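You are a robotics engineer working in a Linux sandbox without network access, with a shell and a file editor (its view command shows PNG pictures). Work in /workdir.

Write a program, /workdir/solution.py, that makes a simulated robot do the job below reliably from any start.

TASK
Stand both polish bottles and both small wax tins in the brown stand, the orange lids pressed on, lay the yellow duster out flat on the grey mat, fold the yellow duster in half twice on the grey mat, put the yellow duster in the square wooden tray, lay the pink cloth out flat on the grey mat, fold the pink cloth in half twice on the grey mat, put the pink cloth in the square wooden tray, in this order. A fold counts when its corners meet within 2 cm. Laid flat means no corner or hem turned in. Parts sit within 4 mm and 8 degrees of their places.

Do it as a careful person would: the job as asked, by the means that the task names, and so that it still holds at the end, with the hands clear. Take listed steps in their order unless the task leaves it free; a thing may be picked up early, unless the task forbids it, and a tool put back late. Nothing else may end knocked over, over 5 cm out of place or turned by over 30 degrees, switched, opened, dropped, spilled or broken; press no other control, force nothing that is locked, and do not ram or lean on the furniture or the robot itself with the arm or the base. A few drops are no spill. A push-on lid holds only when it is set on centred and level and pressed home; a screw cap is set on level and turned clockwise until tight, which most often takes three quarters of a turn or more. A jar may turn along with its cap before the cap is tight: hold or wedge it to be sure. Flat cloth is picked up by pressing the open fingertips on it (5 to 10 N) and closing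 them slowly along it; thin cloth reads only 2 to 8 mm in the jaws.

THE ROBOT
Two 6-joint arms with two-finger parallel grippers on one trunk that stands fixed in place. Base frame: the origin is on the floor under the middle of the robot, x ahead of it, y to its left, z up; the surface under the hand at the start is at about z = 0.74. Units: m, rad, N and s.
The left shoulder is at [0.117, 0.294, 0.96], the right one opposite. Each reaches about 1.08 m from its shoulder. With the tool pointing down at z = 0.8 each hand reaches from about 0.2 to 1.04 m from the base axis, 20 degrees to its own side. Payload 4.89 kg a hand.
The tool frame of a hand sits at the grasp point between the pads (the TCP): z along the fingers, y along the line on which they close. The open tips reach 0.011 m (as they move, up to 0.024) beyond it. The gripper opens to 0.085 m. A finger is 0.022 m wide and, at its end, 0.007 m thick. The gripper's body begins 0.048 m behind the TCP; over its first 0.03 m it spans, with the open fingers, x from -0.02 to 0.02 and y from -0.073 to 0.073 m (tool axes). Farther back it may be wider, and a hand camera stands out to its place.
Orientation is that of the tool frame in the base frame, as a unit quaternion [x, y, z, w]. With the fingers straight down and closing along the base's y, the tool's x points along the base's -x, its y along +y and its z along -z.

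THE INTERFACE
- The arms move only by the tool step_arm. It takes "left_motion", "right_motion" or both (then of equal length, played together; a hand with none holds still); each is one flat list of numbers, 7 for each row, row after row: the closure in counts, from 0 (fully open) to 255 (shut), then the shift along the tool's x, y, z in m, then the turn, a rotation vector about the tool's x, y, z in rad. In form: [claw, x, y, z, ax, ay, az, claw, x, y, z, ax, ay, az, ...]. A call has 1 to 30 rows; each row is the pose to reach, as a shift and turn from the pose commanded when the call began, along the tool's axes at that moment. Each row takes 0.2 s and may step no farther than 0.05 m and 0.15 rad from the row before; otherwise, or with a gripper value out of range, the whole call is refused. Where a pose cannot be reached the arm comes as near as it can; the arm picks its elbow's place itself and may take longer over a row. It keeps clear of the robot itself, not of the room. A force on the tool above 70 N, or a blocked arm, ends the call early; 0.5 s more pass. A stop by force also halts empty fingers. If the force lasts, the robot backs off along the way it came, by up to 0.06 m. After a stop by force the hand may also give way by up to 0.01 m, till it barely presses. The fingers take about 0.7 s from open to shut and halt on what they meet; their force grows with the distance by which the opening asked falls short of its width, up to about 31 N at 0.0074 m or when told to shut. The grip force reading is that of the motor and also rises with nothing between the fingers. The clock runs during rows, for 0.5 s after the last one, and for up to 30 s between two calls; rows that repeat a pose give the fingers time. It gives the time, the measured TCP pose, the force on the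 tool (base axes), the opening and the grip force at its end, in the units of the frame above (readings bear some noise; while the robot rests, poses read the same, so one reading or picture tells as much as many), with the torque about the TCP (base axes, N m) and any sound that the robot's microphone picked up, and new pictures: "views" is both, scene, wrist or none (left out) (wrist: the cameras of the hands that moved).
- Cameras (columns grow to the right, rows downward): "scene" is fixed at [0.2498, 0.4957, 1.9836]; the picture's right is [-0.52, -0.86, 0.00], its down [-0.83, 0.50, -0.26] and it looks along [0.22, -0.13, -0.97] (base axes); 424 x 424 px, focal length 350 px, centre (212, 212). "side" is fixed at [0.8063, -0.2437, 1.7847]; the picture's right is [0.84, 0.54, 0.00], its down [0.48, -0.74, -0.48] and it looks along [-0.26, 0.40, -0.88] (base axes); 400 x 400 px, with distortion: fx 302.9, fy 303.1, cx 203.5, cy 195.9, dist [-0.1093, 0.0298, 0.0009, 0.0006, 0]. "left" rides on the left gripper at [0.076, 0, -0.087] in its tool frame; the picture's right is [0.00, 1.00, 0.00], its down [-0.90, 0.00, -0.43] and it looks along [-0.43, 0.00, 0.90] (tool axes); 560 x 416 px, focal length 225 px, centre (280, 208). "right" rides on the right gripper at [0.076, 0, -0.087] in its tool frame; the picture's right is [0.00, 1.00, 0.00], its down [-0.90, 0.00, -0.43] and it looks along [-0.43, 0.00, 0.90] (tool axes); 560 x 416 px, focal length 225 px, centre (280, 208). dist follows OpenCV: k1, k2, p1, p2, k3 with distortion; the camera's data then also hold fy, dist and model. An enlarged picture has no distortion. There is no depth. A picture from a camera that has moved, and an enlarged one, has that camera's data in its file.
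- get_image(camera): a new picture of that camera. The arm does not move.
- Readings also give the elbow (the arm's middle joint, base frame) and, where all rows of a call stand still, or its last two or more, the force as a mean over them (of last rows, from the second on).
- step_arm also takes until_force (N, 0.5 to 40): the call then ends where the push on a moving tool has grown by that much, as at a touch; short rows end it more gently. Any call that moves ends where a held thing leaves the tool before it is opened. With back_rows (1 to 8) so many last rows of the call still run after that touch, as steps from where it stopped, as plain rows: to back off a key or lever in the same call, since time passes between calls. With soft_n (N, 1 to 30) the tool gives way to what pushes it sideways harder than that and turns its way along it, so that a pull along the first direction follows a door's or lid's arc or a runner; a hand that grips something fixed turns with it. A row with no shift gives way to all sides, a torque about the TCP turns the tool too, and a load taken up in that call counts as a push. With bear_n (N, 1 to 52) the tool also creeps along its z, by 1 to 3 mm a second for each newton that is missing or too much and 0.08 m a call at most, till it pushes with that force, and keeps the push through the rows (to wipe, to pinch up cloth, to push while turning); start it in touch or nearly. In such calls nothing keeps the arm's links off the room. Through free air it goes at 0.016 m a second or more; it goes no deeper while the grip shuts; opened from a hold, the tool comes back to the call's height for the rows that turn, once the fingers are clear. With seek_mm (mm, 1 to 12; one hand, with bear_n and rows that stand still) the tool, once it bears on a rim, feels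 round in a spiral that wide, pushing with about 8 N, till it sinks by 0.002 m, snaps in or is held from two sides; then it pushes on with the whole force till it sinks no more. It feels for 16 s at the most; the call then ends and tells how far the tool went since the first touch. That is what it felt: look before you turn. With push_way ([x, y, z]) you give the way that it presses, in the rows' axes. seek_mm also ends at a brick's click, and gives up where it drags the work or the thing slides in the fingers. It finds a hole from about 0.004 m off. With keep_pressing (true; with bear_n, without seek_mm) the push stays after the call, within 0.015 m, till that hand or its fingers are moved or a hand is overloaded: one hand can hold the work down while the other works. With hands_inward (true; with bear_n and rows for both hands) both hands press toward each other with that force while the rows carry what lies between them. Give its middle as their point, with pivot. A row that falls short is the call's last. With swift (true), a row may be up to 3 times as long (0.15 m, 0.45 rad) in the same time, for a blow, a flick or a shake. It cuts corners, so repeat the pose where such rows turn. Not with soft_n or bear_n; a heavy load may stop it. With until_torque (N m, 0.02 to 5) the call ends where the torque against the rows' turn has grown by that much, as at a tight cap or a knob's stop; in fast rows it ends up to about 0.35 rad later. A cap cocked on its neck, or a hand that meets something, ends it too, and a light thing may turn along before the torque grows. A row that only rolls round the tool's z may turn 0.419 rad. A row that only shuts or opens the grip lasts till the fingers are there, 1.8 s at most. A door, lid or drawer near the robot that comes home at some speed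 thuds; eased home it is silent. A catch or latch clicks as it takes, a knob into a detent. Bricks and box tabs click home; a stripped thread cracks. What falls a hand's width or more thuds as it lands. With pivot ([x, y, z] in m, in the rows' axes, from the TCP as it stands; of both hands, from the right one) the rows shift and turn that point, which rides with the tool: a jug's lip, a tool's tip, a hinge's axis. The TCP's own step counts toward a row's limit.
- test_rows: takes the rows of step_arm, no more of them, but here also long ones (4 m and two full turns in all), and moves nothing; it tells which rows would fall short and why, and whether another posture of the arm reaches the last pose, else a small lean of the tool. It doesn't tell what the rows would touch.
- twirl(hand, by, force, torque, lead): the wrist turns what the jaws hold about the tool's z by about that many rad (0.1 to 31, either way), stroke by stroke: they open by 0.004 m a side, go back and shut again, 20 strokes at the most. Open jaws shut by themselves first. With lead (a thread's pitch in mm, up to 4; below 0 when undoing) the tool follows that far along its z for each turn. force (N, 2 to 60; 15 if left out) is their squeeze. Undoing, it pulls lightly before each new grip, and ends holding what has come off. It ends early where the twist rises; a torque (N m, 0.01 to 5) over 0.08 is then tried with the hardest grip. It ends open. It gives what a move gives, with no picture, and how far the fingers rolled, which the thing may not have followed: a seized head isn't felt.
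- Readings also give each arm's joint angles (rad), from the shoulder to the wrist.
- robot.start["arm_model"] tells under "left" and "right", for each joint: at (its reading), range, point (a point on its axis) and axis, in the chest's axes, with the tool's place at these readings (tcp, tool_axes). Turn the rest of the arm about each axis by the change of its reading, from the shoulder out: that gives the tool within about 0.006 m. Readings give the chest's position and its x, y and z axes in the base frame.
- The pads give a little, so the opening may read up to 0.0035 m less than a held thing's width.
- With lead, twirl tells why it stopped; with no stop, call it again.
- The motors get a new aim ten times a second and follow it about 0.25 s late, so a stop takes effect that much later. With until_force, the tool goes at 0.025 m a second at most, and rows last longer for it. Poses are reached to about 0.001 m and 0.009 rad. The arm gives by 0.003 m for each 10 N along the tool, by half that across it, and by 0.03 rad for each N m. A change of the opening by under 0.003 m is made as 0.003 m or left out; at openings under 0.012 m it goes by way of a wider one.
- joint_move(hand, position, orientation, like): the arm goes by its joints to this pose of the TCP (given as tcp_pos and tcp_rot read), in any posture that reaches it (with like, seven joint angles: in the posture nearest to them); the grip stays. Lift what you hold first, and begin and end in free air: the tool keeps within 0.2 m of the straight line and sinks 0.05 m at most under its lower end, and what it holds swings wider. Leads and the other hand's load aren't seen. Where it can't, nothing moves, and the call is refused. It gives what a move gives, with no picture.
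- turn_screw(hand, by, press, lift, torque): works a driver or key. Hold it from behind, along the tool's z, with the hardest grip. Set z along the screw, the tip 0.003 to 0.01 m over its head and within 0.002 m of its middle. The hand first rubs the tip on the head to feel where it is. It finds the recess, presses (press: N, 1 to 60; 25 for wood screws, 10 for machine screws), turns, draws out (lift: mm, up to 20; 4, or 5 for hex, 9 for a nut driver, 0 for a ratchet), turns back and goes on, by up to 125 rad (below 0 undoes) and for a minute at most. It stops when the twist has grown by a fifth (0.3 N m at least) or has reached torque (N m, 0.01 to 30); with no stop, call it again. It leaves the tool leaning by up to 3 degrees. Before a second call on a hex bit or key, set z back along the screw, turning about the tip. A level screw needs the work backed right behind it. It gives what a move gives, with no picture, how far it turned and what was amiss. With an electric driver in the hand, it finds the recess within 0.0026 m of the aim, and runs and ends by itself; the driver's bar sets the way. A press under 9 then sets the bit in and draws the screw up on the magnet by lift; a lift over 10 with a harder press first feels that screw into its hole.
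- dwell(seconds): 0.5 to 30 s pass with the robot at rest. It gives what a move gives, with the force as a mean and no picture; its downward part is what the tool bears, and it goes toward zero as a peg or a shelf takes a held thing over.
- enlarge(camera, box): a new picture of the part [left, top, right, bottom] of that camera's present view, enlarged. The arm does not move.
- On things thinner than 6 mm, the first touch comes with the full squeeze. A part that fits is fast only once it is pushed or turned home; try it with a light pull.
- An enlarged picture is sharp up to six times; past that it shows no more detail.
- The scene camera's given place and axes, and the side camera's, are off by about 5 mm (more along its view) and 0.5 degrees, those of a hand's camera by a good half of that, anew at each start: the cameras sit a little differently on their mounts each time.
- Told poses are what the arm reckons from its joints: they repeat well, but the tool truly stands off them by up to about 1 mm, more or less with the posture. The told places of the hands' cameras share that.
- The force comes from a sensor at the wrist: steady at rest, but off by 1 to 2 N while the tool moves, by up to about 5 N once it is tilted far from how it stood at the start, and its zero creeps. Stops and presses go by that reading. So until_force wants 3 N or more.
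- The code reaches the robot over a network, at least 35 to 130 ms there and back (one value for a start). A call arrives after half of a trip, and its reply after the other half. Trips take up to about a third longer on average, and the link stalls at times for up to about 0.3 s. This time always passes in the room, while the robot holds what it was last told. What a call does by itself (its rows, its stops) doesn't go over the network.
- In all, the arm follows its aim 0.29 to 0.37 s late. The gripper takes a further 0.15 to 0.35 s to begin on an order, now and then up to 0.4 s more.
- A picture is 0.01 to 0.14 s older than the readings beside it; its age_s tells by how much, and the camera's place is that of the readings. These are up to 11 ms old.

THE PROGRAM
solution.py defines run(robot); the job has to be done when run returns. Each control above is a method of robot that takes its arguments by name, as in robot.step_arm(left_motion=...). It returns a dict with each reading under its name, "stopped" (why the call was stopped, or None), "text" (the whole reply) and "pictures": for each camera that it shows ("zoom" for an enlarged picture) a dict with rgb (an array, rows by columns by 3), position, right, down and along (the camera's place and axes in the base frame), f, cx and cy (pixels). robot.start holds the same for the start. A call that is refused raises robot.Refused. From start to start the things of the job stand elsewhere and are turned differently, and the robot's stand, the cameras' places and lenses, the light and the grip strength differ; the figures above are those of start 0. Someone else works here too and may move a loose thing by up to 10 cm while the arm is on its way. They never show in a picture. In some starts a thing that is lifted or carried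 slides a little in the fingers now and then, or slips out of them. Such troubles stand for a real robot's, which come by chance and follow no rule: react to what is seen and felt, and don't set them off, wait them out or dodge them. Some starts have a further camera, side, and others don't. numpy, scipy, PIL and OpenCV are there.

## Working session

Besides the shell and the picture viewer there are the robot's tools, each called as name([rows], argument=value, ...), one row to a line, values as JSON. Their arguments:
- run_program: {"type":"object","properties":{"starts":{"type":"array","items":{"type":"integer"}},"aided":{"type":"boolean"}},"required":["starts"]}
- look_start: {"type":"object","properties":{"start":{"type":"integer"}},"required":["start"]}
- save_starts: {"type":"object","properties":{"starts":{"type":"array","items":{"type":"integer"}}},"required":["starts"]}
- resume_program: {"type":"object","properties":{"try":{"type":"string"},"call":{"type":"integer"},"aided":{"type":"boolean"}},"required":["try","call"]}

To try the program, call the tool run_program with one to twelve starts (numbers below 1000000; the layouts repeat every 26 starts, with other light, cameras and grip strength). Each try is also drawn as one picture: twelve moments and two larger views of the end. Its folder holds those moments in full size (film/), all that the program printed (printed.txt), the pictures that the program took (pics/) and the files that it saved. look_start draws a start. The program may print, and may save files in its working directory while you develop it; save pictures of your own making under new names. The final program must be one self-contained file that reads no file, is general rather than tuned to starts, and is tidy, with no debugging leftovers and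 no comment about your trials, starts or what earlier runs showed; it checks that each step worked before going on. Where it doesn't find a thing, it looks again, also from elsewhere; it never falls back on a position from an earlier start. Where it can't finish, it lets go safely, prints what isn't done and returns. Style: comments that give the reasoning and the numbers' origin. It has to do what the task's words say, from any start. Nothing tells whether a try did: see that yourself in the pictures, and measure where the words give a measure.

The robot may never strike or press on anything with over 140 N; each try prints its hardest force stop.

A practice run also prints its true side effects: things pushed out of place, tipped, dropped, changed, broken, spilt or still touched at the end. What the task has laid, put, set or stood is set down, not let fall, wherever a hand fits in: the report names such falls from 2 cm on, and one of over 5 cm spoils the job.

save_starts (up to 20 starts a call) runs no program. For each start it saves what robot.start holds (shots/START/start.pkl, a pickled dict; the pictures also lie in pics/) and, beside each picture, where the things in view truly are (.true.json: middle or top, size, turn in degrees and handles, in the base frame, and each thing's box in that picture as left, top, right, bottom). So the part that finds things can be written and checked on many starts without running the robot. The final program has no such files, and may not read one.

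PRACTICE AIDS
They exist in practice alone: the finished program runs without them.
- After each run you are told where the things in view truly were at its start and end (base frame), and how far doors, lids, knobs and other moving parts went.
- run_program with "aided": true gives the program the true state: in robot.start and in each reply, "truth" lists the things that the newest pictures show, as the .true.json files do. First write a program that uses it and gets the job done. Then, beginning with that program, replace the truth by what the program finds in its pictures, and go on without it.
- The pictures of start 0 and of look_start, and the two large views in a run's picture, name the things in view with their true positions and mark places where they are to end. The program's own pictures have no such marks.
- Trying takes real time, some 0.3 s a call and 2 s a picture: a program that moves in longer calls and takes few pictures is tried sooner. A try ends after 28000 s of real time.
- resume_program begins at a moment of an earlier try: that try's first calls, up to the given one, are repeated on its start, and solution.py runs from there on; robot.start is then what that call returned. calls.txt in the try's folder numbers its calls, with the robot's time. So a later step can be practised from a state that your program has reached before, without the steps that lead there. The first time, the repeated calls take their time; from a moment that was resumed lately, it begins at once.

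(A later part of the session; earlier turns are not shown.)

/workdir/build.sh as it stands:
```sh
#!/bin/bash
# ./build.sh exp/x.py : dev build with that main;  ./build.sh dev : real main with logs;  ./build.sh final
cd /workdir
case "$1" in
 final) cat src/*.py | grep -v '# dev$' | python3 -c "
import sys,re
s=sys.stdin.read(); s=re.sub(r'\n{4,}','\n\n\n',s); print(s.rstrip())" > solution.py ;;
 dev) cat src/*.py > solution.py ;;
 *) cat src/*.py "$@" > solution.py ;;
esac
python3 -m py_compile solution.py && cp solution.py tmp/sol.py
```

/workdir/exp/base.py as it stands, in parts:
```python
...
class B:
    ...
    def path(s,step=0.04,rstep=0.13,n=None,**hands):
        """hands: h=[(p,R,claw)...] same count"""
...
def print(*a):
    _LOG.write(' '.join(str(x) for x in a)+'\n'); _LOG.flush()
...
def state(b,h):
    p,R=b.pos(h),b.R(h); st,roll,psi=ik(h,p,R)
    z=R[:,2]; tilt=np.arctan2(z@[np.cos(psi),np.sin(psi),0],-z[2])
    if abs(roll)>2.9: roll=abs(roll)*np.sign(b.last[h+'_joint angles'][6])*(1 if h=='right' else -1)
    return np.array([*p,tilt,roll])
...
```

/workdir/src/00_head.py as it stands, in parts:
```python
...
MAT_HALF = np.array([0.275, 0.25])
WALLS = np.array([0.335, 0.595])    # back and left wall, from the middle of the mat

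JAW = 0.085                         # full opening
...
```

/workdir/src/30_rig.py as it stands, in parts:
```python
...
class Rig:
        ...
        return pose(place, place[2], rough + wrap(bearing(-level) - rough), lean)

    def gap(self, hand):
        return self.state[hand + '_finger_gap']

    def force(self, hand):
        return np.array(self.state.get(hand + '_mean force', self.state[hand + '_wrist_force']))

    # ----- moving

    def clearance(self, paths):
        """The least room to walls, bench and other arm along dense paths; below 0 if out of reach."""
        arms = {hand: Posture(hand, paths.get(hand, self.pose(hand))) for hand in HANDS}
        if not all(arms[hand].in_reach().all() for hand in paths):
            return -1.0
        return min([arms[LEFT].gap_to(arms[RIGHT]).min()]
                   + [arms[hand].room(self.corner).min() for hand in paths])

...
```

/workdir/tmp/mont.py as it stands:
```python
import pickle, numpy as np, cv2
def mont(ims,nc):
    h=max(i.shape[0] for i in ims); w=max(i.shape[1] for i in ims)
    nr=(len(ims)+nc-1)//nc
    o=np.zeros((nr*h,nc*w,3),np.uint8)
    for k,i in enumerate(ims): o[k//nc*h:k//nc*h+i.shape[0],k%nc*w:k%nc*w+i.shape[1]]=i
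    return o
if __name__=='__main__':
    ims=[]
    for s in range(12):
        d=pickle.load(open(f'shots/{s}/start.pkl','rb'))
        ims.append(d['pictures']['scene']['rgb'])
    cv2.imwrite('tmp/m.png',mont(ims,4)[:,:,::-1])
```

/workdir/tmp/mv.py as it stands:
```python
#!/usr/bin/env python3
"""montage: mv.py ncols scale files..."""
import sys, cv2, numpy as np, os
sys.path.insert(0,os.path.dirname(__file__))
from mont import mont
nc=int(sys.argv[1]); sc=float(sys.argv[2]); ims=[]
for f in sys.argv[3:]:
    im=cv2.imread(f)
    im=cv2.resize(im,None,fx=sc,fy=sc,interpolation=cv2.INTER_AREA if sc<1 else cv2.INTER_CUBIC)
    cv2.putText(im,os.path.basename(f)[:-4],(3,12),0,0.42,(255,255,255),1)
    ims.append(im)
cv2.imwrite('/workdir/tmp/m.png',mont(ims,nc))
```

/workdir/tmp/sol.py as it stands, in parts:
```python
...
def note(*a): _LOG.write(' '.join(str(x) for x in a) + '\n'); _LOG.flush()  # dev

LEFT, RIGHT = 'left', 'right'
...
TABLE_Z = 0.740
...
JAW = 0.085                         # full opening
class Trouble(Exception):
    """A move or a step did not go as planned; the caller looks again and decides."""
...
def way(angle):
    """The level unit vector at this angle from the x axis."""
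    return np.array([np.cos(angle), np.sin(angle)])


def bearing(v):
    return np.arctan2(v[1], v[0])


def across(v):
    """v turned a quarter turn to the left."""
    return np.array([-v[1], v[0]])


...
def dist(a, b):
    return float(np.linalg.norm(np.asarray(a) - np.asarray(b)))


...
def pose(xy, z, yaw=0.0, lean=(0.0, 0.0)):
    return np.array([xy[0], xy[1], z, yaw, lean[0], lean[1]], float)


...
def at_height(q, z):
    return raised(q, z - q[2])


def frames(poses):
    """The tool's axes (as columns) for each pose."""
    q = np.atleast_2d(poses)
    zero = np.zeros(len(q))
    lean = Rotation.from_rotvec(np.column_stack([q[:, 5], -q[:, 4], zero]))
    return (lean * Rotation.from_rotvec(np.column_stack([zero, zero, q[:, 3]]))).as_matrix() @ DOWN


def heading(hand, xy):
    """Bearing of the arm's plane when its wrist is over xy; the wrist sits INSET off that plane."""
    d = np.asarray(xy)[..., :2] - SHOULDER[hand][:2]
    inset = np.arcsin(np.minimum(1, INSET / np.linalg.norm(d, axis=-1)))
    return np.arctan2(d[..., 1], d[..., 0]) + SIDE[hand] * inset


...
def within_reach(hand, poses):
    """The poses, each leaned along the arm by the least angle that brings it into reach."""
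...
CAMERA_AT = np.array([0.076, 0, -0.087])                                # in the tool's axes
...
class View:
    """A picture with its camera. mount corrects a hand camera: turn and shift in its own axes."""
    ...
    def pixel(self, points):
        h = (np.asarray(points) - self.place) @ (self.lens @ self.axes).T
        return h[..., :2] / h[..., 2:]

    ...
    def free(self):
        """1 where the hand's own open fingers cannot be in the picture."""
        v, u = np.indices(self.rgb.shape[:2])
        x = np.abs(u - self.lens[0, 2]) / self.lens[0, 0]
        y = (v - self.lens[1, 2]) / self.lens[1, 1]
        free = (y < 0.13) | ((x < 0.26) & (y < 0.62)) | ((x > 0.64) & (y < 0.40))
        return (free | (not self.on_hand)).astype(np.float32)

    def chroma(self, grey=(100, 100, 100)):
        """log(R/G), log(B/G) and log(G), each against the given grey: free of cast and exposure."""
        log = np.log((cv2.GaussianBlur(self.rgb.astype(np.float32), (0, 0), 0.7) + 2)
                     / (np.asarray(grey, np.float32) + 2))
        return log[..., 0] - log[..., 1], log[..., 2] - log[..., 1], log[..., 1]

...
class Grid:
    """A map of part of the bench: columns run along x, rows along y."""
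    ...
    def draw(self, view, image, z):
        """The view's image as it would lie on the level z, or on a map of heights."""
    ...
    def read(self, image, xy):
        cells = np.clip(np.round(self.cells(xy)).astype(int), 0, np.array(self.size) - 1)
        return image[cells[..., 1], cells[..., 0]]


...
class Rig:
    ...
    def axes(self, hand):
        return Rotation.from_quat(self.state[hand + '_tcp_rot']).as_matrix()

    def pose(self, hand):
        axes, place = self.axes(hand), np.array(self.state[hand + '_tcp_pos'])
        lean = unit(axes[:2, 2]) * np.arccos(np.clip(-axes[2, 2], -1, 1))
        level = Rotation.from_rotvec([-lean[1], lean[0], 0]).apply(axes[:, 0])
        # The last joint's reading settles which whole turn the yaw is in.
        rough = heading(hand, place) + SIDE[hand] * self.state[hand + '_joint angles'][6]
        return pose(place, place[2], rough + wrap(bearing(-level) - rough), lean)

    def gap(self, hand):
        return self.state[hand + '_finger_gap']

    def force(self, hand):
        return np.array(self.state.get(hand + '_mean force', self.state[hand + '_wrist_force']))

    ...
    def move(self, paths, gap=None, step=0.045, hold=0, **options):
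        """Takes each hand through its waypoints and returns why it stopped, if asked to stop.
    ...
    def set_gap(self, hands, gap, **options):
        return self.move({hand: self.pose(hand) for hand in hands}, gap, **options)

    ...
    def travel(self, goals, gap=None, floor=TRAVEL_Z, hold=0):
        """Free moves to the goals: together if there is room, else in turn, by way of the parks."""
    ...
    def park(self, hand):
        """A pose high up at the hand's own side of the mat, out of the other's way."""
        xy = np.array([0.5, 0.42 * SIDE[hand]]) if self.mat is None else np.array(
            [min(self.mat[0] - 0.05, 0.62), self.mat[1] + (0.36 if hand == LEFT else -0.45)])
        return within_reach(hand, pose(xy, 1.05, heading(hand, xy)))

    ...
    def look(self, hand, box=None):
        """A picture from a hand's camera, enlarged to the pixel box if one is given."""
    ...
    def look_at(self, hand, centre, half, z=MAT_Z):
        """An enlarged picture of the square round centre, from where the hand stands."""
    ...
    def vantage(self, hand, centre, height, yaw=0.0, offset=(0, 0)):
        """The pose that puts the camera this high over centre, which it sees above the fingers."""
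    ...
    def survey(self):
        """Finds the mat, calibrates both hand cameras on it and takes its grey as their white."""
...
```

View /workdir/tmp/m.png

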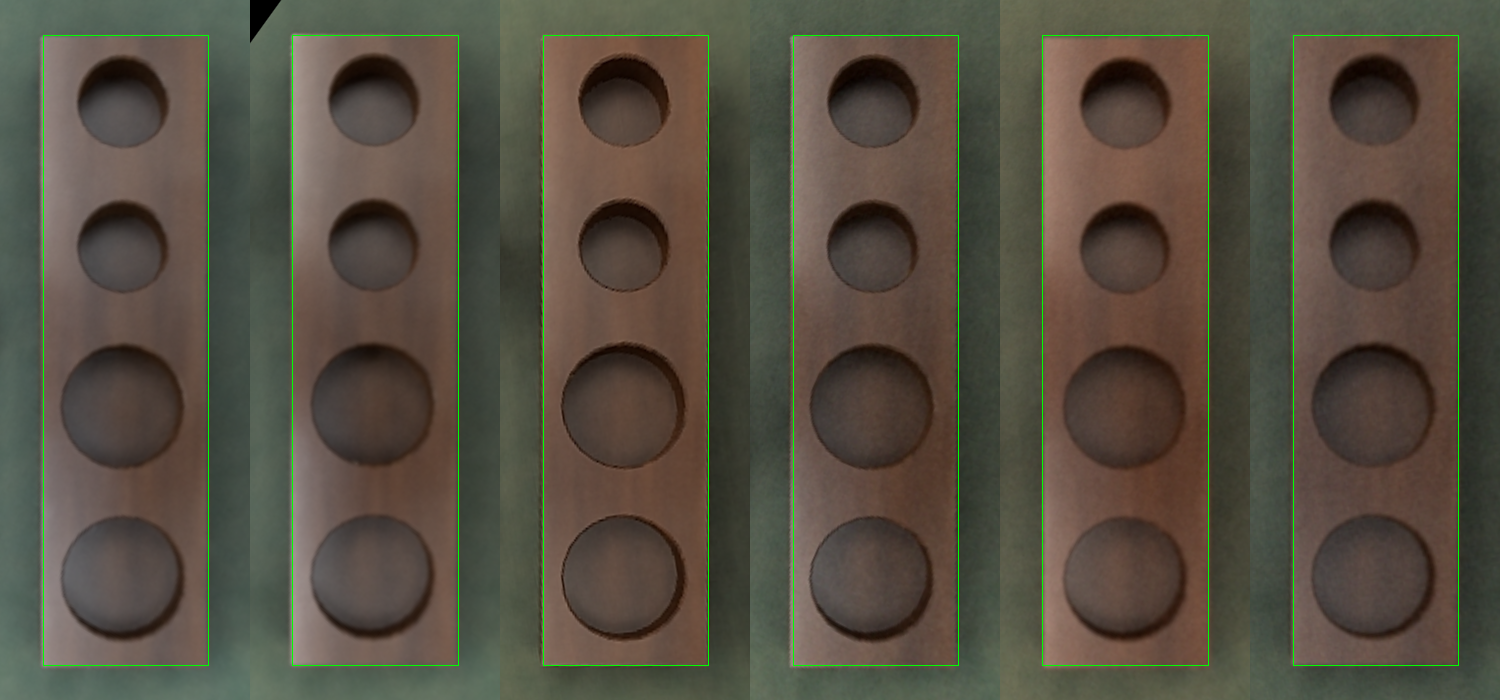

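```bash
cd /workdir
cat > src/40_parts.py <<'EOF'


# ---------------------------------------------------------------------------------------------
# Bottles, tins and lids. They stand on the right of the bench, so this is the right hand's work.
# ---------------------------------------------------------------------------------------------
@dataclass(frozen=True)
class Kind:
    """A round thing, with its measures as taken from pictures."""
    name: str
    width: float
    height: float
    disc: float     # radius of its top face
    edge: tuple     # weights of log R, G, B that are higher on that face than round it
    hold: float     # the fingertips grip this far above its foot

    def colour(self, red, blue, light):
        """Its top face by log colour ratios; the limits lie midway to the other colours in view."""
        if self is BOTTLE:
            return (red > 0.55) & (blue > -0.3 * red)
        if self is TIN:
            return (red > -0.05) & (red < 0.31) & (blue < -0.25) & (light > 0.3)
        return (red > 0.33) & (blue < -0.3 * red) & (light > -0.2)


BOTTLE = Kind('bottle', 0.034, 0.087, 0.0095, (0, -1, 0), 0.033)
TIN = Kind('tin', 0.047, 0.036, 0.0235, (0.5, 0.5, 0), 0.022)
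LID = Kind('lid', 0.052, 0.0135, 0.026, (1, 0, 0), 0.003)

STAND_HALF = np.array([0.126, 0.033])
STAND_Z = TABLE_Z + 0.030
HOLES = ((BOTTLE, -0.0996), (BOTTLE, -0.0416), (TIN, 0.022), (TIN, 0.091))    # along the stand
HOLE_PLAY = 0.0012      # a hole's radius exceeds its part's by this much


def tip_reach(gap):
    """How far the fingertips reach beyond the TCP: they swing on links of 0.057."""
    return np.sqrt(0.057 ** 2 - (gap / 2 - 0.006) ** 2) - 0.0327


def find_discs(view, grey, kind, z, grid):
    """Middles of round patches of the kind's colour and size on the level z, best first."""
    patch = grid.draw(view, kind.colour(*view.chroma(grey)) * view.free(), z)
    n = int((kind.disc + 0.012) / grid.cell)
    radius = grid.cell * np.hypot(*np.mgrid[-n:n + 1, -n:n + 1])
    inside, ring = radius < kind.disc - 0.002, (radius > kind.disc + 0.004) & (radius < n * grid.cell)
    score = cv2.filter2D(patch, -1, inside / inside.sum() - ring / ring.sum())
    found = []
    while True:
        _, best, _, cell = cv2.minMaxLoc(score)
        if best < 0.6:
            return found
        found.append(grid.xy(cell))
        cv2.circle(score, cell, n, 0, -1)


def fit_rim(view, centre, z, radius, edge, search=0.004):
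    """Middle and radius of a round edge near centre, or None if less than half of it shows."""
    image = cv2.GaussianBlur(np.log(view.rgb.astype(np.float32) + 10) @ np.float32(edge), (0, 0), 1.0)
    rays = way(np.linspace(0, 2 * np.pi, 72, endpoint=False)).T
    for reach in (search, 0.002):
        radii = radius + np.arange(-reach, reach, 0.0001)
        points = centre + rays[:, None] * radii[:, None]
        pixels = view.pixel(np.dstack([points, np.full(points.shape[:2], z)])).astype(np.float32)
        profile = cv2.remap(image, pixels, None, cv2.INTER_LINEAR, borderMode=cv2.BORDER_REPLICATE)
        fall = cv2.GaussianBlur(-np.gradient(profile, axis=1), (9, 1), 2)
        rim = points[np.arange(len(rays)), fall.argmax(axis=1)]
        fit = least_squares(lambda c: np.linalg.norm(rim - c[:2], axis=1) - c[2], np.r_[centre, radius],
                            loss='cauchy', f_scale=0.0003)
        centre, radius = fit.x[:2], fit.x[2]
    return (centre, radius) if np.mean(np.abs(fit.fun) < 0.0005) > 0.5 else None


def find_stand(view, grey, near):
    """The stand's middle and the direction from its small holes to its large ones."""
    grid = Grid(near, 0.27, 0.002)
    red, blue, light = view.chroma(grey)
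    brown = grid.draw(view, (red > 0.08) * (blue > -0.45) * (light < 0.1) * view.free(), STAND_Z)
    cells = grid.cell * np.dstack(np.meshgrid(*[np.arange(-72, 73)] * 2))
    best = (0, None, None)
    for angle in np.pi / 2 + np.radians(np.arange(-30, 31, 1.5)):
        out = (np.abs(cells @ np.array([way(angle), across(way(angle))]).T) - STAND_HALF).max(axis=2)
        inside, ring = (out < 0) & (out > -0.01), (out > 0) & (out < 0.01)
        _, score, _, cell = cv2.minMaxLoc(cv2.filter2D(brown, -1, inside / inside.sum() - ring / ring.sum()))
        best = max(best, (score, grid.xy(cell), way(angle)), key=lambda b: b[0])
    note('stand', best)  # dev
    return best[1:] if best[0] > 0.4 else None


class Parts:
    hand = RIGHT

    def __init__(self, rig):
        self.rig = rig
        self.grey = rig.grey[self.hand]
        self.area = rig.mat + [-0.12, -0.39]    # the bench's front right quarter
        self.stand = self.along = None
        self.loose = {}

    # ----- seeing

    def view_from_above(self, centre, z, height, yaw=None):
        """Puts the camera straight over centre, where an error in z moves nothing in the picture."""
        yaw = heading(self.hand, centre) if yaw is None else yaw
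        goal = pose(centre + CAMERA_AT[0] * way(yaw), z + height + CAMERA_AT[2], yaw)
        self.rig.travel({self.hand: within_reach(self.hand, goal)}, floor=0.90, hold=2)

    def take_stock(self):
        """Finds the stand and the loose parts, looking from further places while any are missing."""
        rig = self.rig
        self.loose = {kind: [] for kind in (BOTTLE, TIN, LID)}
        for shift in ((0, 0), (0.1, -0.05), (-0.05, -0.1), (-0.05, 0.15), (0.15, 0.2), (0.25, 0)):
            centre = self.area + shift
            rig.travel({self.hand: rig.vantage(self.hand, centre, 0.42, heading(self.hand, centre))}, JAW, hold=2)
            view = rig.look_at(self.hand, centre, 0.26)
            self.stand, self.along = find_stand(view, self.grey, self.area + [0.1, 0]) or (self.stand, self.along)
            if self.stand is None:
                continue
            seated = 0
            for kind, found in self.loose.items():
                for xy in find_discs(view, self.grey, kind, TABLE_Z + kind.height, Grid(centre, 0.35, 0.002)):
                    if not self.on_stand(xy) and all(dist(xy, old) > 0.025 for old in found):
                        found.append(xy)
            if all(len(found) >= self.wanted(kind) for kind, found in self.loose.items()):
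                break
        note('stock', self.stand, self.along, {k.name: v for k, v in self.loose.items()})  # dev
        if self.stand is None:
            raise Trouble('the stand was not found')

    def on_stand(self, xy):
        d = xy - self.stand
        return bool(np.all(np.abs([d @ self.along, d @ across(self.along)]) < STAND_HALF + 0.01))

    def wanted(self, kind):
        return sum(1 for k, i in self.todo if k is kind)

    def measure(self, kind, near, z, half=0.045):
        """The exact middle of a part's top, from where the hand stands; None if it is not there."""
        view = self.rig.look_at(self.hand, near, half, z)
        found = find_discs(view, self.grey, kind, z, Grid(near, half + 0.02, 0.001))
        if not found:
            return None
        fit = fit_rim(view, min(found, key=lambda xy: dist(xy, near)), z, kind.disc, kind.edge)
        note('measure', kind.name, near, z, fit)  # dev
        return fit and fit[0]

    # ----- handling

    def grip_yaw(self, kind, xy):
        """The turn of the hand that keeps the open fingers farthest from the neighbours."""
        others = [(p, k.width / 2) for k, found in self.loose.items() for p in found if dist(p, xy) > 0.02]
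        others += [(self.stand + s * self.along, STAND_HALF[1] + 0.005) for s in np.linspace(-0.1, 0.1, 9)]

        def merit(yaw):
            fingers = [xy + s * across(way(yaw)) * (kind.width / 2 + 0.02) for s in (-1, 1)]
            room = min(dist(f, p) - radius for f in fingers for p, radius in others)
            return min(room, 0.035) - 0.004 * abs(yaw - self.stand_yaw())

        return max(heading(self.hand, xy) + np.linspace(-1.6, 1.6, 33), key=merit)

    def stand_yaw(self):
        """The jaws close across the stand, where nothing is beside them."""
        return bearing(self.along)

    def pick(self, kind, xy):
        """Grips the part and returns where its foot is, in the tool's axes."""
        rig, hand = self.rig, self.hand
        top = TABLE_Z + kind.height
        yaw = self.grip_yaw(kind, xy)
        self.view_from_above(xy, top, 0.17, yaw)
        xy = self.measure(kind, xy, top)
        if xy is None:
            raise Trouble('the %s is not where it was' % kind.name)
        opening = kind.width + 0.016
        rig.move({hand: [pose(xy, top + 0.05, yaw), pose(xy, top + 0.035, yaw)]}, opening, hold=2)
        # One more look from right over it, since someone may have moved it meanwhile.
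        again = self.measure(kind, xy, top)
        if again is None or dist(again, xy) > 0.004:
            raise Trouble('the %s has been moved' % kind.name)
        grip = pose(xy, TABLE_Z + kind.hold + tip_reach(kind.width), yaw)
        if rig.move({hand: grip}, step=0.005, until_force=6):
            raise Trouble('the fingers met something on the way down')
        rig.set_gap([hand], kind.width - 0.012, hold=1)
        note('gripped', rig.gap(hand), rig.state[hand + '_grip_force'], rig.pose(hand) - grip, rig.force(hand))  # dev
        if not self.holds(kind):
            raise Trouble('the %s is not in the fingers' % kind.name)
        foot = (np.r_[xy, TABLE_Z] - rig.pose(hand)[:3]) @ rig.axes(hand)
        foot[1] = 0     # the jaws centre it
        return foot

    def holds(self, kind):
        return -0.005 < self.rig.gap(self.hand) - kind.width < 0.002

    def over(self, foot, xy, z):
        """The pose that has the held part's foot at xy and z."""
        q = pose(xy, z, self.stand_yaw())
        q[:3] -= frames(q)[0] @ foot
        return q
EOF
cat > exp/s2.py <<'EOF'


def run(robot):
    rig = Rig(robot)
    rig.survey()
    rig.travel({LEFT: rig.park(LEFT)})
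    P = Parts(rig)
    P.todo = [(BOTTLE, 0), (BOTTLE, 1), (TIN, 2), (TIN, 3), (LID, 2), (LID, 3)]
    hand = RIGHT
    def tr(name): return [t for t in rig.truth if name in t['name']]
    while P.todo:
        kind, i = P.todo[0]
        P.take_stock()
        try:
            foot = P.pick(kind, P.loose[kind][0])
        except Trouble as e:
            note('TROUBLE', e); rig.set_gap([hand], JAW); continue
        v = rig.look(hand, [140, 130, 420, 416])
        target = P.stand + HOLES[i][1] * P.along
        if kind is LID:
            z = tops[i]
            P.view_from_above(target, z, 0.19, P.stand_yaw())
            xy = P.measure(TIN, target, z)
        else:
            z = STAND_Z
            P.view_from_above(target, z, 0.22, P.stand_yaw())
            fit = fit_rim(rig.look_at(hand, target, 0.04, z), target, z, HOLES[i][0].width / 2 + HOLE_PLAY, (-.33, -.33, -.33), 0.006)
            note('hole', fit, fit[0] - target)
            xy = fit[0]
        rig.move({hand: [at_height(P.over(foot, xy, z), rig.pose(hand)[2]), P.over(foot, xy, z + 0.008)]}, hold=2)
        v = rig.look(hand, [140, 130, 420, 416])
        note('truth before', xy, tr(kind.name))
        why = rig.move({hand: P.over(foot, xy, z - 0.03)}, step=0.002, until_force=4)
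        footz = (rig.pose(hand)[:3] + rig.axes(hand) @ foot)[2]
        note('down', kind.name, why, footz, rig.force(hand), rig.state.get('sound'))
        if kind is TIN:
            tops = globals().setdefault('tops_', {}); tops[i] = footz + kind.height
        if kind is LID:
            rig.look(hand, [140, 130, 420, 416]); note(tr('lid'), tr('tin'))
            for f in (10, 20, 30):
                rig.move({hand: rig.pose(hand)}, hold=8, bear_n=f)
                note('press', f, (rig.pose(hand)[:3] + rig.axes(hand) @ foot)[2], rig.force(hand), rig.state.keys() if f == 10 else '')
                rig.look(hand, [140, 130, 420, 416]); note(tr('lid'))
        rig.set_gap([hand], kind.width + 0.014, hold=1)
        rig.move({hand: at_height(rig.pose(hand), 0.9)})
        rig.look(hand); note('after', tr(kind.name))
        P.todo.pop(0)
    note('end', rig.state['time'], time.time() - _T0)
EOF
./build.sh exp/s2.py && cat > tmp/t2.py <<'EOF'
import sys,pickle,time; sys.path.insert(0,'tmp')
from sol import *
for s in (0,2,4,6,19,7):
    d=pickle.load(open(f'runs/008_start{s}/rigid.pkl','rb'))
    tr={}
    for t in d['truth']: tr.setdefault(t['name'],[]).append(np.array(t.get('centre',t.get('top'))[:2]))
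    grey=d['grey']['right']
    v=View(d['out'][0][0],d['mount']['right'])
    T=time.time(); st=find_stand(v,grey,d['mat']+[-0.02,-0.39]); print(s,st[0]-tr['brown polish stand'][0],st[1],time.time()-T)
    for k,n in ((BOTTLE,'polish bottle'),(TIN,'small wax tin'),(LID,'orange tin lid')):
        f=find_discs(v,grey,k,TABLE_Z+k.height,Grid(d['mat']+[-0.12,-0.39],0.35,0.002))
        z=View(d['out'][0][1],d['mount']['right'])
        print('  ',k.name,[round(min(dist(x,t) for t in tr[n]),4) for x in f],[ (lambda r:r and round(r[1],4))(fit_rim(z,x,TABLE_Z+k.height,k.disc,k.edge)) for x in f])
EOF
python3 tmp/t2.py
```

```text
0 [ 0. -0.] [0. 1.] 0.18033981323242188
   bottle [0.0022, 0.0022] [np.float64(0.01), np.float64(0.0092)]
   tin [0.001, 0.001] [np.float64(0.0237), np.float64(0.0236)]
   lid [0.0022, 0.0022, 0.2335] [np.float64(0.0254), np.float64(0.0254), None]
2 [ 0. -0.] [-0.0262  0.9997] 0.17527389526367188
   bottle [0.0014, 0.0014] [np.float64(0.0106), np.float64(0.0098)]
   tin [0.0014] [np.float64(0.0237)]
   lid [0.0022, 0.0014] [np.float64(0.0254), np.float64(0.0253)]
4 [0. 0.] [0. 1.] 0.1738433837890625
   bottle [0.0014, 0.0032] [np.float64(0.0106), None]
   tin [0.001, 0.0014] [np.float64(0.0233), np.float64(0.0232)]
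   lid [0.0014, 0.001, 0.4191, 0.4477, 0.3236] [np.float64(0.025), np.float64(0.0251), None, None, None]
6 [ 0. -0.] [0. 1.] 0.18682861328125
   bottle [0.0022, 0.003] [None, np.float64(0.0099)]
   tin [0.0014, 0.001, 0.3126] [np.float64(0.0234), np.float64(0.0235), None]
   lid [0.002, 0.001, 0.3744, 0.4679] [np.float64(0.0251), np.float64(0.0252), None, None]
19 [0.002 0.   ] [0. 1.] 0.1986100673675537
   bottle [0.0032, 0.0014] [None, np.float64(0.0098)]
   tin [0.0014, 0.0014] [np.float64(0.0236), np.float64(0.0237)]
   lid [0.001, 0.0014, 0.3707] [np.float64(0.0253), np.float64(0.0254), None]
7 [-0.01  0.  ] [0. 1.] 0.1959528923034668
   bottle [0.002, 0.0032] [np.float64(0.0107), np.float64(0.0096)]
   tin [0.0, 0.0014] [np.float64(0.0238), np.float64(0.0237)]
   lid [0.0014, 0.0, 0.1458, 0.2252] [np.float64(0.0253), np.float64(0.0255), None, None]
```

```bash
cd /workdir && cat > tmp/t3.py <<'EOF'
import sys,pickle,time; sys.path.insert(0,'tmp')
from sol import *
for s in (0,2,4,6,19,7):
    d=pickle.load(open(f'runs/008_start{s}/rigid.pkl','rb'))
    tr={}
    for t in d['truth']: tr.setdefault(t['name'],[]).append(np.array(t.get('centre',t.get('top'))[:2]))
    grey=d['grey']['right']
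    print(s,grey)
    for k,n in ((BOTTLE,'polish bottle'),(TIN,'small wax tin'),(LID,'orange tin lid')):
      o=[]
      for i in (0,1):
        v=View(d['out'][i][0],d['mount']['right']); ch=v.chroma(grey)
        for t in tr[n]:
            g=Grid(t,k.disc*0.5,0.002); o.append(tuple(round(float(np.median(g.draw(v,c,TABLE_Z+k.height))),2) for c in ch))
      print('  ',k.name,o, np.median(g.draw(v,v.rgb,TABLE_Z+k.height),axis=(0,1)))
EOF
python3 tmp/t3.py
```

```text
0 [ 97. 102. 107.]
   bottle [(1.01, -0.1, -0.38), (0.79, -0.05, -0.09), (0.78, -0.05, 0.04), (0.91, -0.07, -0.17)] [207.  86.  84.]
   tin [(0.19, -0.68, 0.67), (0.18, -0.66, 0.7), (0.18, -0.7, 0.76), (0.19, -0.69, 0.73)] [248. 215. 112.]
   lid [(0.5, -0.53, 0.33), (0.46, -0.48, 0.38), (0.47, -0.5, 0.43), (0.51, -0.59, 0.37)] [237. 149.  85.]
2 [94. 96. 95.]
   bottle [(0.92, -0.05, -0.27), (0.96, -0.07, -0.31), (1.03, -0.08, -0.33), (0.97, -0.07, -0.24)] [197.  75.  69.]
   tin [(0.0, 0.0, 0.0), (0.2, -0.67, 0.56), (0.2, -0.69, 0.66), (0.21, -0.68, 0.64)] [221. 183.  90.]
   lid [(0.45, -0.37, 0.27), (0.54, -0.57, 0.12), (0.52, -0.53, 0.28), (0.43, -0.35, 0.4)] [220. 145. 100.]
4 [106. 100.  93.]
   bottle [(0.82, -0.06, -0.11), (1.05, -0.11, -0.4), (0.9, -0.07, -0.14), (1.03, -0.11, -0.34)] [212.  70.  59.]
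   tin [(0.13, -0.61, 0.73), (0.17, -0.67, 0.66), (0.08, -0.59, 0.78), (0.15, -0.66, 0.72)] [255. 207.  98.]
   lid [(0.48, -0.5, 0.28), (0.51, -0.59, 0.21), (0.48, -0.51, 0.31), (0.5, -0.54, 0.24)] [226. 128.  68.]
6 [100. 100.  97.]
   bottle [(0.82, -0.04, -0.31), (0.93, -0.07, -0.43), (1.04, -0.09, -0.52), (0.88, -0.05, -0.27)] [185.  76.  70.]
   tin [(0.19, -0.7, 0.5), (0.2, -0.68, 0.47), (0.19, -0.69, 0.6), (0.2, -0.69, 0.55)] [214. 175.  84.]
   lid [(0.52, -0.54, 0.08), (0.46, -0.4, 0.19), (0.54, -0.61, 0.13), (0.51, -0.55, 0.2)] [205. 122.  67.]
19 [98. 88. 81.]
   bottle [(0.85, -0.06, -0.12), (1.01, -0.08, -0.3), (0.95, -0.08, -0.29), (0.96, -0.09, -0.25)] [200.  68.  57.]
   tin [(0.19, -0.65, 0.66), (0.19, -0.74, 0.65), (0.19, -0.71, 0.64), (0.18, -0.66, 0.69)] [239. 178.  84.]
   lid [(0.49, -0.5, 0.36), (0.44, -0.39, 0.43), (0.53, -0.61, 0.25), (0.51, -0.56, 0.3)] [222. 119.  62.]
7 [103. 102. 100.]
   bottle [(0.82, -0.04, -0.1), (0.92, -0.06, -0.29), (0.85, -0.05, -0.01), (0.96, -0.07, -0.3)] [202.  75.  68.]
   tin [(0.19, -0.64, 0.63), (0.2, -0.68, 0.62), (0.14, -0.61, 0.75), (0.14, -0.67, 0.75)] [255. 219. 109.]
   lid [(0.47, -0.44, 0.31), (0.47, -0.47, 0.32), (0.51, -0.52, 0.33), (0.47, -0.46, 0.4)] [249. 153.  93.]
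```

```bash
cd /workdir && python3 - <<'EOF'
p='src/40_parts.py'; s=open(p).read()
s=s.replace("""                    if not self.on_stand(xy) and all(dist(xy, old) > 0.025 for old in found):
                        found.append(xy)""","""                    new = all(dist(xy, old) > 0.025 for old in found)
                    if new and rig.on_bench(xy) and not self.on_stand(xy):
                        found.append(xy)""")
s=s.replace("""            seated = 0
""","")
open(p,'w').write(s)
p='src/30_rig.py'; s=open(p).read()
s=s.replace("""    # ----- moving
""","""    def on_bench(self, xy):
        return bool(np.all((BENCH[0] < xy - self.mat) & (xy - self.mat < BENCH[1])))

    # ----- moving
""")
open(p,'w').write(s)
p='src/00_head.py'; s=open(p).read()
s=s.replace("""WALLS = np.array([0.335, 0.595])    # back and left wall, from the middle of the mat
""","""BENCH = np.array([[-0.305, -0.585], [0.325, 0.585]])    # its corners, from the middle of the mat
WALLS = BENCH[1] + 0.01             # the back wall and the left wall
""")
open(p,'w').write(s)
p='exp/s2.py'; s=open(p).read()
s=s.replace("""        target = P.stand + HOLES[i][1] * P.along
""","""        P.view_from_above(P.stand, STAND_Z, 0.26, P.stand_yaw())
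        P.stand, P.along = find_stand(rig.look_at(hand, P.stand, 0.16), P.grey, P.stand)
        target = P.stand + HOLES[i][1] * P.along
""")
open(p,'w').write(s)
EOF
./build.sh exp/s2.py
```

```text
(no output)
```

run_program(starts=[0,4,19], aided=true)

```text
start 0: the program crashed; ended at 76 s after 56 calls; force stops 0; side effects: polish bottle is still touched; picture: runs/009_start0/film.png
truly, at the start (base frame, m): small wax tin middle [0.389, 0.098, 0.758], turned -119.0 degrees; polish bottle middle [0.403, 0.02, 0.783], turned -70.0 degrees; small wax tin middle [0.46, -0.109, 0.758], turned 14.0 degrees; polish bottle middle [0.405, -0.044, 0.783], turned 100.0 degrees; orange tin lid middle [0.504, -0.019, 0.747], turned 24.0 degrees; orange tin lid middle [0.488, 0.121, 0.747], turned 47.0 degrees; yellow duster middle [0.484, 0.774, 0.757], its own corners [[0.518, 0.657, 0.745], [0.52, 0.746, 0.741], [0.417, 0.857, 0.769], [0.557, 0.741, 0.741]], 23% lying open; grey mat top [0.605, 0.405, 0.742], turned -90.0 degrees; cloth tray top [0.791, -0.004, 0.747], turned -91.0 degrees; pink cloth middle [0.738, 0.828, 0.761], its own corners [[0.747, 0.925, 0.741], [0.729, 0.854, 0.741], [0.682, 0.793, 0.783], [0.725, 0.887, 0.741]], 23% lying open; brown polish stand middle [0.59, -0.006, 0.755], turned -90.0 degrees; square wooden tray middle [0.791, -0.004, 0.757], turned -91.0 degrees
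truly, at the end (base frame, m): small wax tin middle [0.389, 0.098, 0.758], turned -119.0 degrees; polish bottle middle [0.59, 0.011, 0.89], turned -69.0 degrees; small wax tin middle [0.46, -0.109, 0.758], turned 14.0 degrees; polish bottle middle [0.405, -0.044, 0.783], turned 100.0 degrees; orange tin lid middle [0.504, -0.019, 0.747], turned 24.0 degrees; orange tin lid middle [0.488, 0.121, 0.747], turned 47.0 degrees; yellow duster middle [0.484, 0.774, 0.757], its own corners [[0.518, 0.657, 0.745], [0.52, 0.746, 0.741], [0.417, 0.857, 0.769], [0.557, 0.741, 0.741]], 23% lying open; grey mat top [0.605, 0.405, 0.742], turned -90.0 degrees; cloth tray top [0.791, -0.004, 0.747], turned -91.0 degrees; pink cloth middle [0.738, 0.828, 0.761], its own corners [[0.747, 0.925, 0.741], [0.729, 0.854, 0.741], [0.682, 0.793, 0.783], [0.725, 0.887, 0.741]], 23% lying open; brown polish stand middle [0.59, -0.006, 0.755], turned -90.0 degrees; square wooden tray middle [0.791, -0.004, 0.757], turned -91.0 degrees; orange t-shirt middle [0.555, -0.344, 0.752], its own corners (two of the hem, then the upper outer ends) [[0.361, -0.341, 0.745], [0.357, -0.354, 0.765], [0.509, -0.426, 0.759], [0.504, -0.264, 0.759]], the middle of its top edge [0.665, -0.358, 0.759], 37% lying open
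Traceback (most recent call last):
  File "solution.py", line 805, in run
    note('hole', fit, fit[0] - target)
                      ~~~^^^
TypeError: 'NoneType' object is not subscriptable

start 4: the program crashed; ended at 79 s after 56 calls; force stops 0; side effects: polish bottle is still touched; picture: runs/009_start4/film.png
truly, at the start (base frame, m): small wax tin middle [0.603, -0.519, 0.758], turned -146.0 degrees; polish bottle middle [0.615, -0.437, 0.783], turned -141.0 degrees; small wax tin middle [0.684, -0.509, 0.758], turned 162.0 degrees; polish bottle middle [0.767, -0.455, 0.783], turned 123.0 degrees; orange tin lid middle [0.61, -0.313, 0.747], turned 65.0 degrees; orange tin lid middle [0.751, -0.331, 0.747], turned 87.0 degrees; yellow duster middle [0.75, 0.447, 0.761], its own corners [[0.77, 0.332, 0.741], [0.776, 0.414, 0.741], [0.716, 0.541, 0.757], [0.744, 0.373, 0.752]], 19% lying open; grey mat top [0.855, 0.005, 0.742], turned -90.0 degrees; cloth tray top [1.027, -0.394, 0.747], turned -89.0 degrees; pink cloth middle [0.995, 0.378, 0.759], its own corners [[1.006, 0.479, 0.741], [0.982, 0.394, 0.741], [0.96, 0.345, 0.783], [0.971, 0.466, 0.741]], 26% lying open; brown polish stand middle [0.84, -0.406, 0.755], turned -90.0 degrees
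truly, at the end (base frame, m): small wax tin middle [0.603, -0.519, 0.758], turned -146.0 degrees; polish bottle middle [0.615, -0.437, 0.783], turned -141.0 degrees; small wax tin middle [0.684, -0.509, 0.758], turned 162.0 degrees; polish bottle middle [0.84, -0.385, 0.891], turned -145.0 degrees; orange tin lid middle [0.61, -0.313, 0.747], turned 65.0 degrees; orange tin lid middle [0.751, -0.331, 0.747], turned 87.0 degrees; yellow duster middle [0.75, 0.447, 0.761], its own corners [[0.77, 0.332, 0.741], [0.776, 0.414, 0.741], [0.716, 0.541, 0.757], [0.744, 0.373, 0.752]], 19% lying open; grey mat top [0.855, 0.005, 0.742], turned -90.0 degrees; cloth tray top [1.027, -0.394, 0.747], turned -89.0 degrees; pink cloth middle [0.995, 0.378, 0.759], its own corners [[1.006, 0.479, 0.741], [0.982, 0.394, 0.741], [0.96, 0.345, 0.783], [0.971, 0.466, 0.741]], 26% lying open; brown polish stand middle [0.84, -0.406, 0.755], turned -90.0 degrees; square wooden tray middle [1.027, -0.394, 0.757], turned -89.0 degrees; orange t-shirt middle [0.805, -0.744, 0.752], its own corners (two of the hem, then the upper outer ends) [[0.611, -0.741, 0.745], [0.607, -0.754, 0.765], [0.759, -0.826, 0.759], [0.754, -0.664, 0.759]], the middle of its top edge [0.915, -0.758, 0.759], 37% lying open
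Traceback (most recent call last):
  File "solution.py", line 805, in run
    note('hole', fit, fit[0] - target)
                      ~~~^^^
TypeError: 'NoneType' object is not subscriptable

start 19: the program crashed; ended at 78 s after 56 calls; force stops 0; side effects: polish bottle is still touched; picture: runs/009_start19/film.png
truly, at the start (base frame, m): small wax tin middle [0.307, -0.107, 0.758], turned 38.0 degrees; polish bottle middle [0.353, -0.181, 0.783], turned 8.0 degrees; small wax tin middle [0.303, -0.025, 0.758], turned -10.0 degrees; polish bottle middle [0.387, -0.011, 0.783], turned -155.0 degrees; orange tin lid middle [0.255, 0.054, 0.747], turned -82.0 degrees; orange tin lid middle [0.355, 0.065, 0.747], turned -6.0 degrees; yellow duster middle [0.377, 0.779, 0.766], its own corners [[0.436, 0.68, 0.741], [0.425, 0.749, 0.741], [0.299, 0.865, 0.741], [0.407, 0.735, 0.772]], 17% lying open; grey mat top [0.505, 0.355, 0.742], turned -90.0 degrees; cloth tray top [0.687, -0.065, 0.747], turned -93.0 degrees; pink cloth middle [0.626, 0.805, 0.758], its own corners [[0.598, 0.891, 0.741], [0.598, 0.831, 0.741], [0.648, 0.649, 0.763], [0.551, 0.865, 0.742]], 30% lying open; brown polish stand middle [0.49, -0.056, 0.755], turned -90.0 degrees; square wooden tray middle [0.687, -0.065, 0.757], turned -93.0 degrees
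truly, at the end (base frame, m): small wax tin middle [0.307, -0.107, 0.758], turned 38.0 degrees; polish bottle middle [0.49, -0.039, 0.89], turned 11.0 degrees; small wax tin middle [0.303, -0.025, 0.758], turned -10.0 degrees; polish bottle middle [0.387, -0.011, 0.783], turned -155.0 degrees; orange tin lid middle [0.255, 0.054, 0.747], turned -82.0 degrees; orange tin lid middle [0.355, 0.065, 0.747], turned -6.0 degrees; yellow duster middle [0.377, 0.779, 0.766], its own corners [[0.436, 0.68, 0.741], [0.425, 0.749, 0.741], [0.299, 0.865, 0.741], [0.407, 0.735, 0.772]], 17% lying open; grey mat top [0.505, 0.355, 0.742], turned -90.0 degrees; cloth tray top [0.687, -0.065, 0.747], turned -93.0 degrees; pink cloth middle [0.626, 0.805, 0.758], its own corners [[0.598, 0.891, 0.741], [0.598, 0.831, 0.741], [0.648, 0.649, 0.763], [0.551, 0.865, 0.742]], 30% lying open; brown polish stand middle [0.49, -0.056, 0.755], turned -90.0 degrees; square wooden tray middle [0.687, -0.065, 0.757], turned -93.0 degrees; orange t-shirt middle [0.455, -0.394, 0.752], its own corners (two of the hem, then the upper outer ends) [[0.261, -0.391, 0.745], [0.257, -0.404, 0.765], [0.409, -0.476, 0.759], [0.404, -0.314, 0.759]], the middle of its top edge [0.565, -0.408, 0.759], 37% lying open
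Traceback (most recent call last):
  File "solution.py", line 805, in run
    note('hole', fit, fit[0] - target)
                      ~~~^^^
TypeError: 'NoneType' object is not subscriptable
```

```bash
cd /workdir && tail -12 runs/009_start0/log.txt; ls runs/009_start0/pics | tail -20; python3 tmp/mv.py 3 1 $(ls runs/009_start0/pics/*.png | tail -6)
```

```text
TROUBLE the bottle has been moved
stand (0.7019172310829163, array([ 0.588, -0.006]), array([0., 1.]))
stock [ 0.588 -0.006] [0. 1.] {'bottle': [array([ 0.406, -0.042]), array([0.404, 0.02 ])], 'tin': [array([0.388, 0.098]), array([ 0.46 , -0.108])], 'lid': [array([ 0.504, -0.018]), array([0.486, 0.12 ])]}
measure bottle [ 0.406 -0.042] 0.827 (array([ 0.405 , -0.0435]), np.float64(0.00938973039314466))
measure bottle [ 0.405  -0.0435] 0.827 None
TROUBLE the bottle has been moved
stand (0.7015409469604492, array([ 0.588, -0.006]), array([0., 1.]))
stock [ 0.588 -0.006] [0. 1.] {'bottle': [array([0.404, 0.02 ]), array([ 0.404, -0.044])], 'tin': [array([0.388, 0.098]), array([ 0.46 , -0.108])], 'lid': [array([ 0.504, -0.018]), array([0.486, 0.12 ])]}
measure bottle [0.404 0.02 ] 0.827 (array([0.4034, 0.0208]), np.float64(0.009402777169696647))
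measure bottle [0.4034 0.0208] 0.827 (array([0.4032, 0.0192]), np.float64(0.009981174013640131))
gripped 0.0339 30.3 [-0.0002 -0.0008 -0.0004  0.0002 -0.     -0.0028] [-0.18 -0.11  0.25]
stand (0.7306973338127136, array([0.59 , 0.034]), array([0., 1.]))
043_zoom.json
043_zoom.png
047_zoom.json
047_zoom.png
049_zoom.json
049_zoom.png
051_zoom.json
051_zoom.png
055_zoom.json
055_zoom.png
058_zoom.json
058_zoom.png
060_zoom.json
060_zoom.png
064_zoom.json
064_zoom.png
066_zoom.json
066_zoom.png
069_zoom.json
069_zoom.png
```

View /workdir/tmp/m.png

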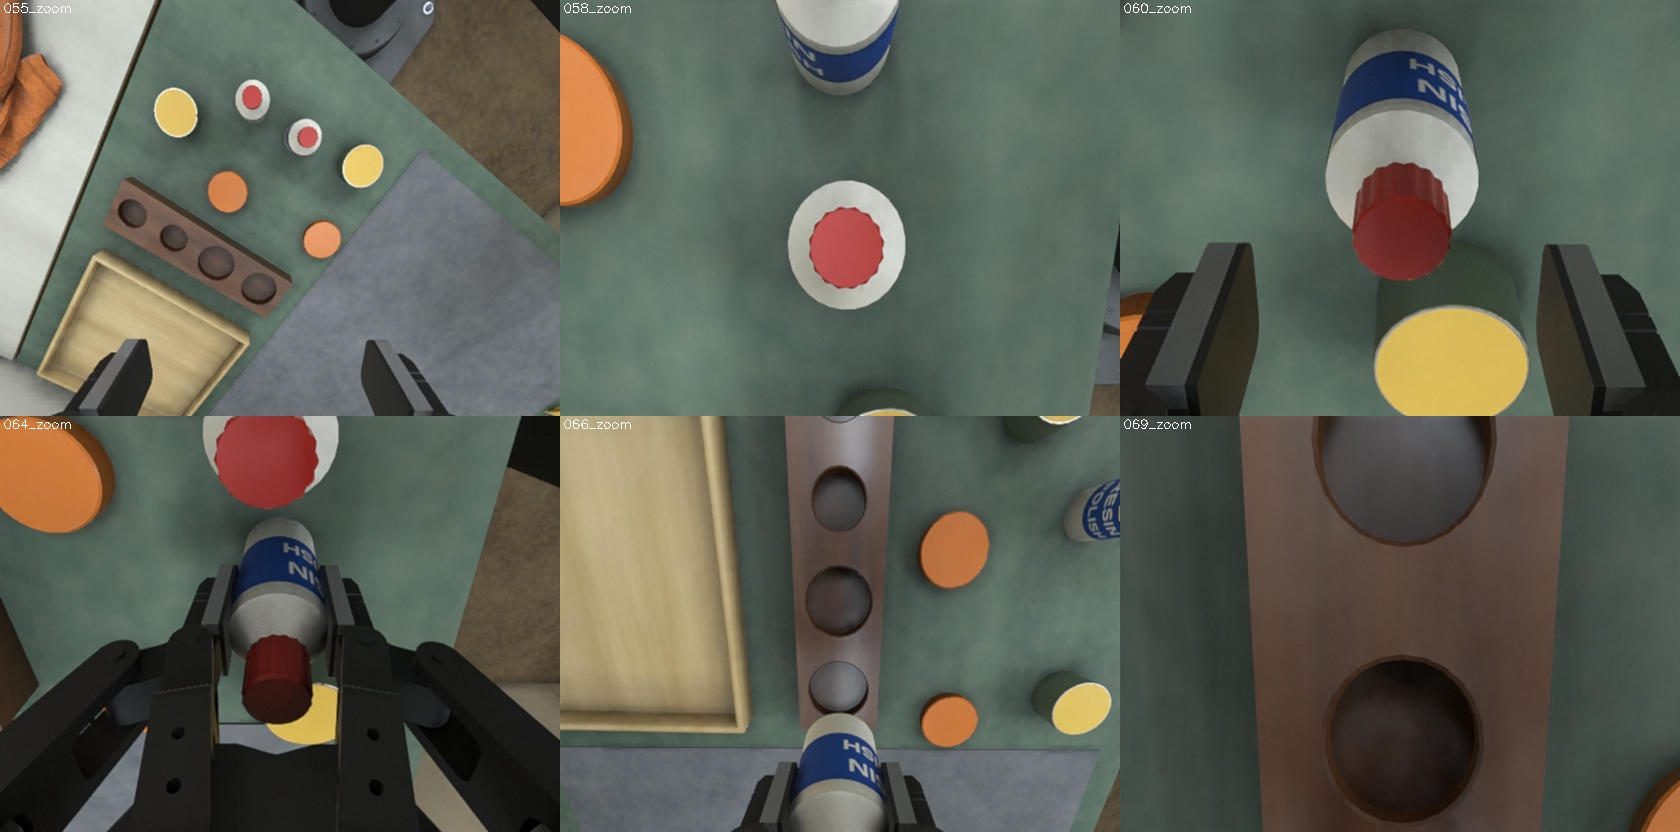

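```bash
cd /workdir && python3 - <<'EOF'
p='src/40_parts.py'; s=open(p).read()
s=s.replace("""        again = self.measure(kind, xy, top)
        if again is None or dist(again, xy) > 0.004:
""","""        again = find_discs(rig.look_at(hand, xy, 0.045, top), self.grey, kind, top, Grid(xy, 0.05, 0.001))
        note('again', again)  # dev
        if not any(dist(p, xy) < 0.007 for p in again):
""")
open(p,'w').write(s)
p='exp/s2.py'; s=open(p).read()
s=s.replace("""        P.view_from_above(P.stand, STAND_Z, 0.26, P.stand_yaw())
        P.stand, P.along = find_stand(rig.look_at(hand, P.stand, 0.16), P.grey, P.stand)
""","""        rig.travel({hand: rig.vantage(hand, P.stand, 0.36, P.stand_yaw())}, hold=2)
        P.stand, P.along = find_stand(rig.look_at(hand, P.stand, 0.16, STAND_Z), P.grey, P.stand)
""").replace("    while P.todo:","    for _ in range(10):\n        if not P.todo: break")
open(p,'w').write(s)
EOF
./build.sh exp/s2.py
```

```text
(no output)
```

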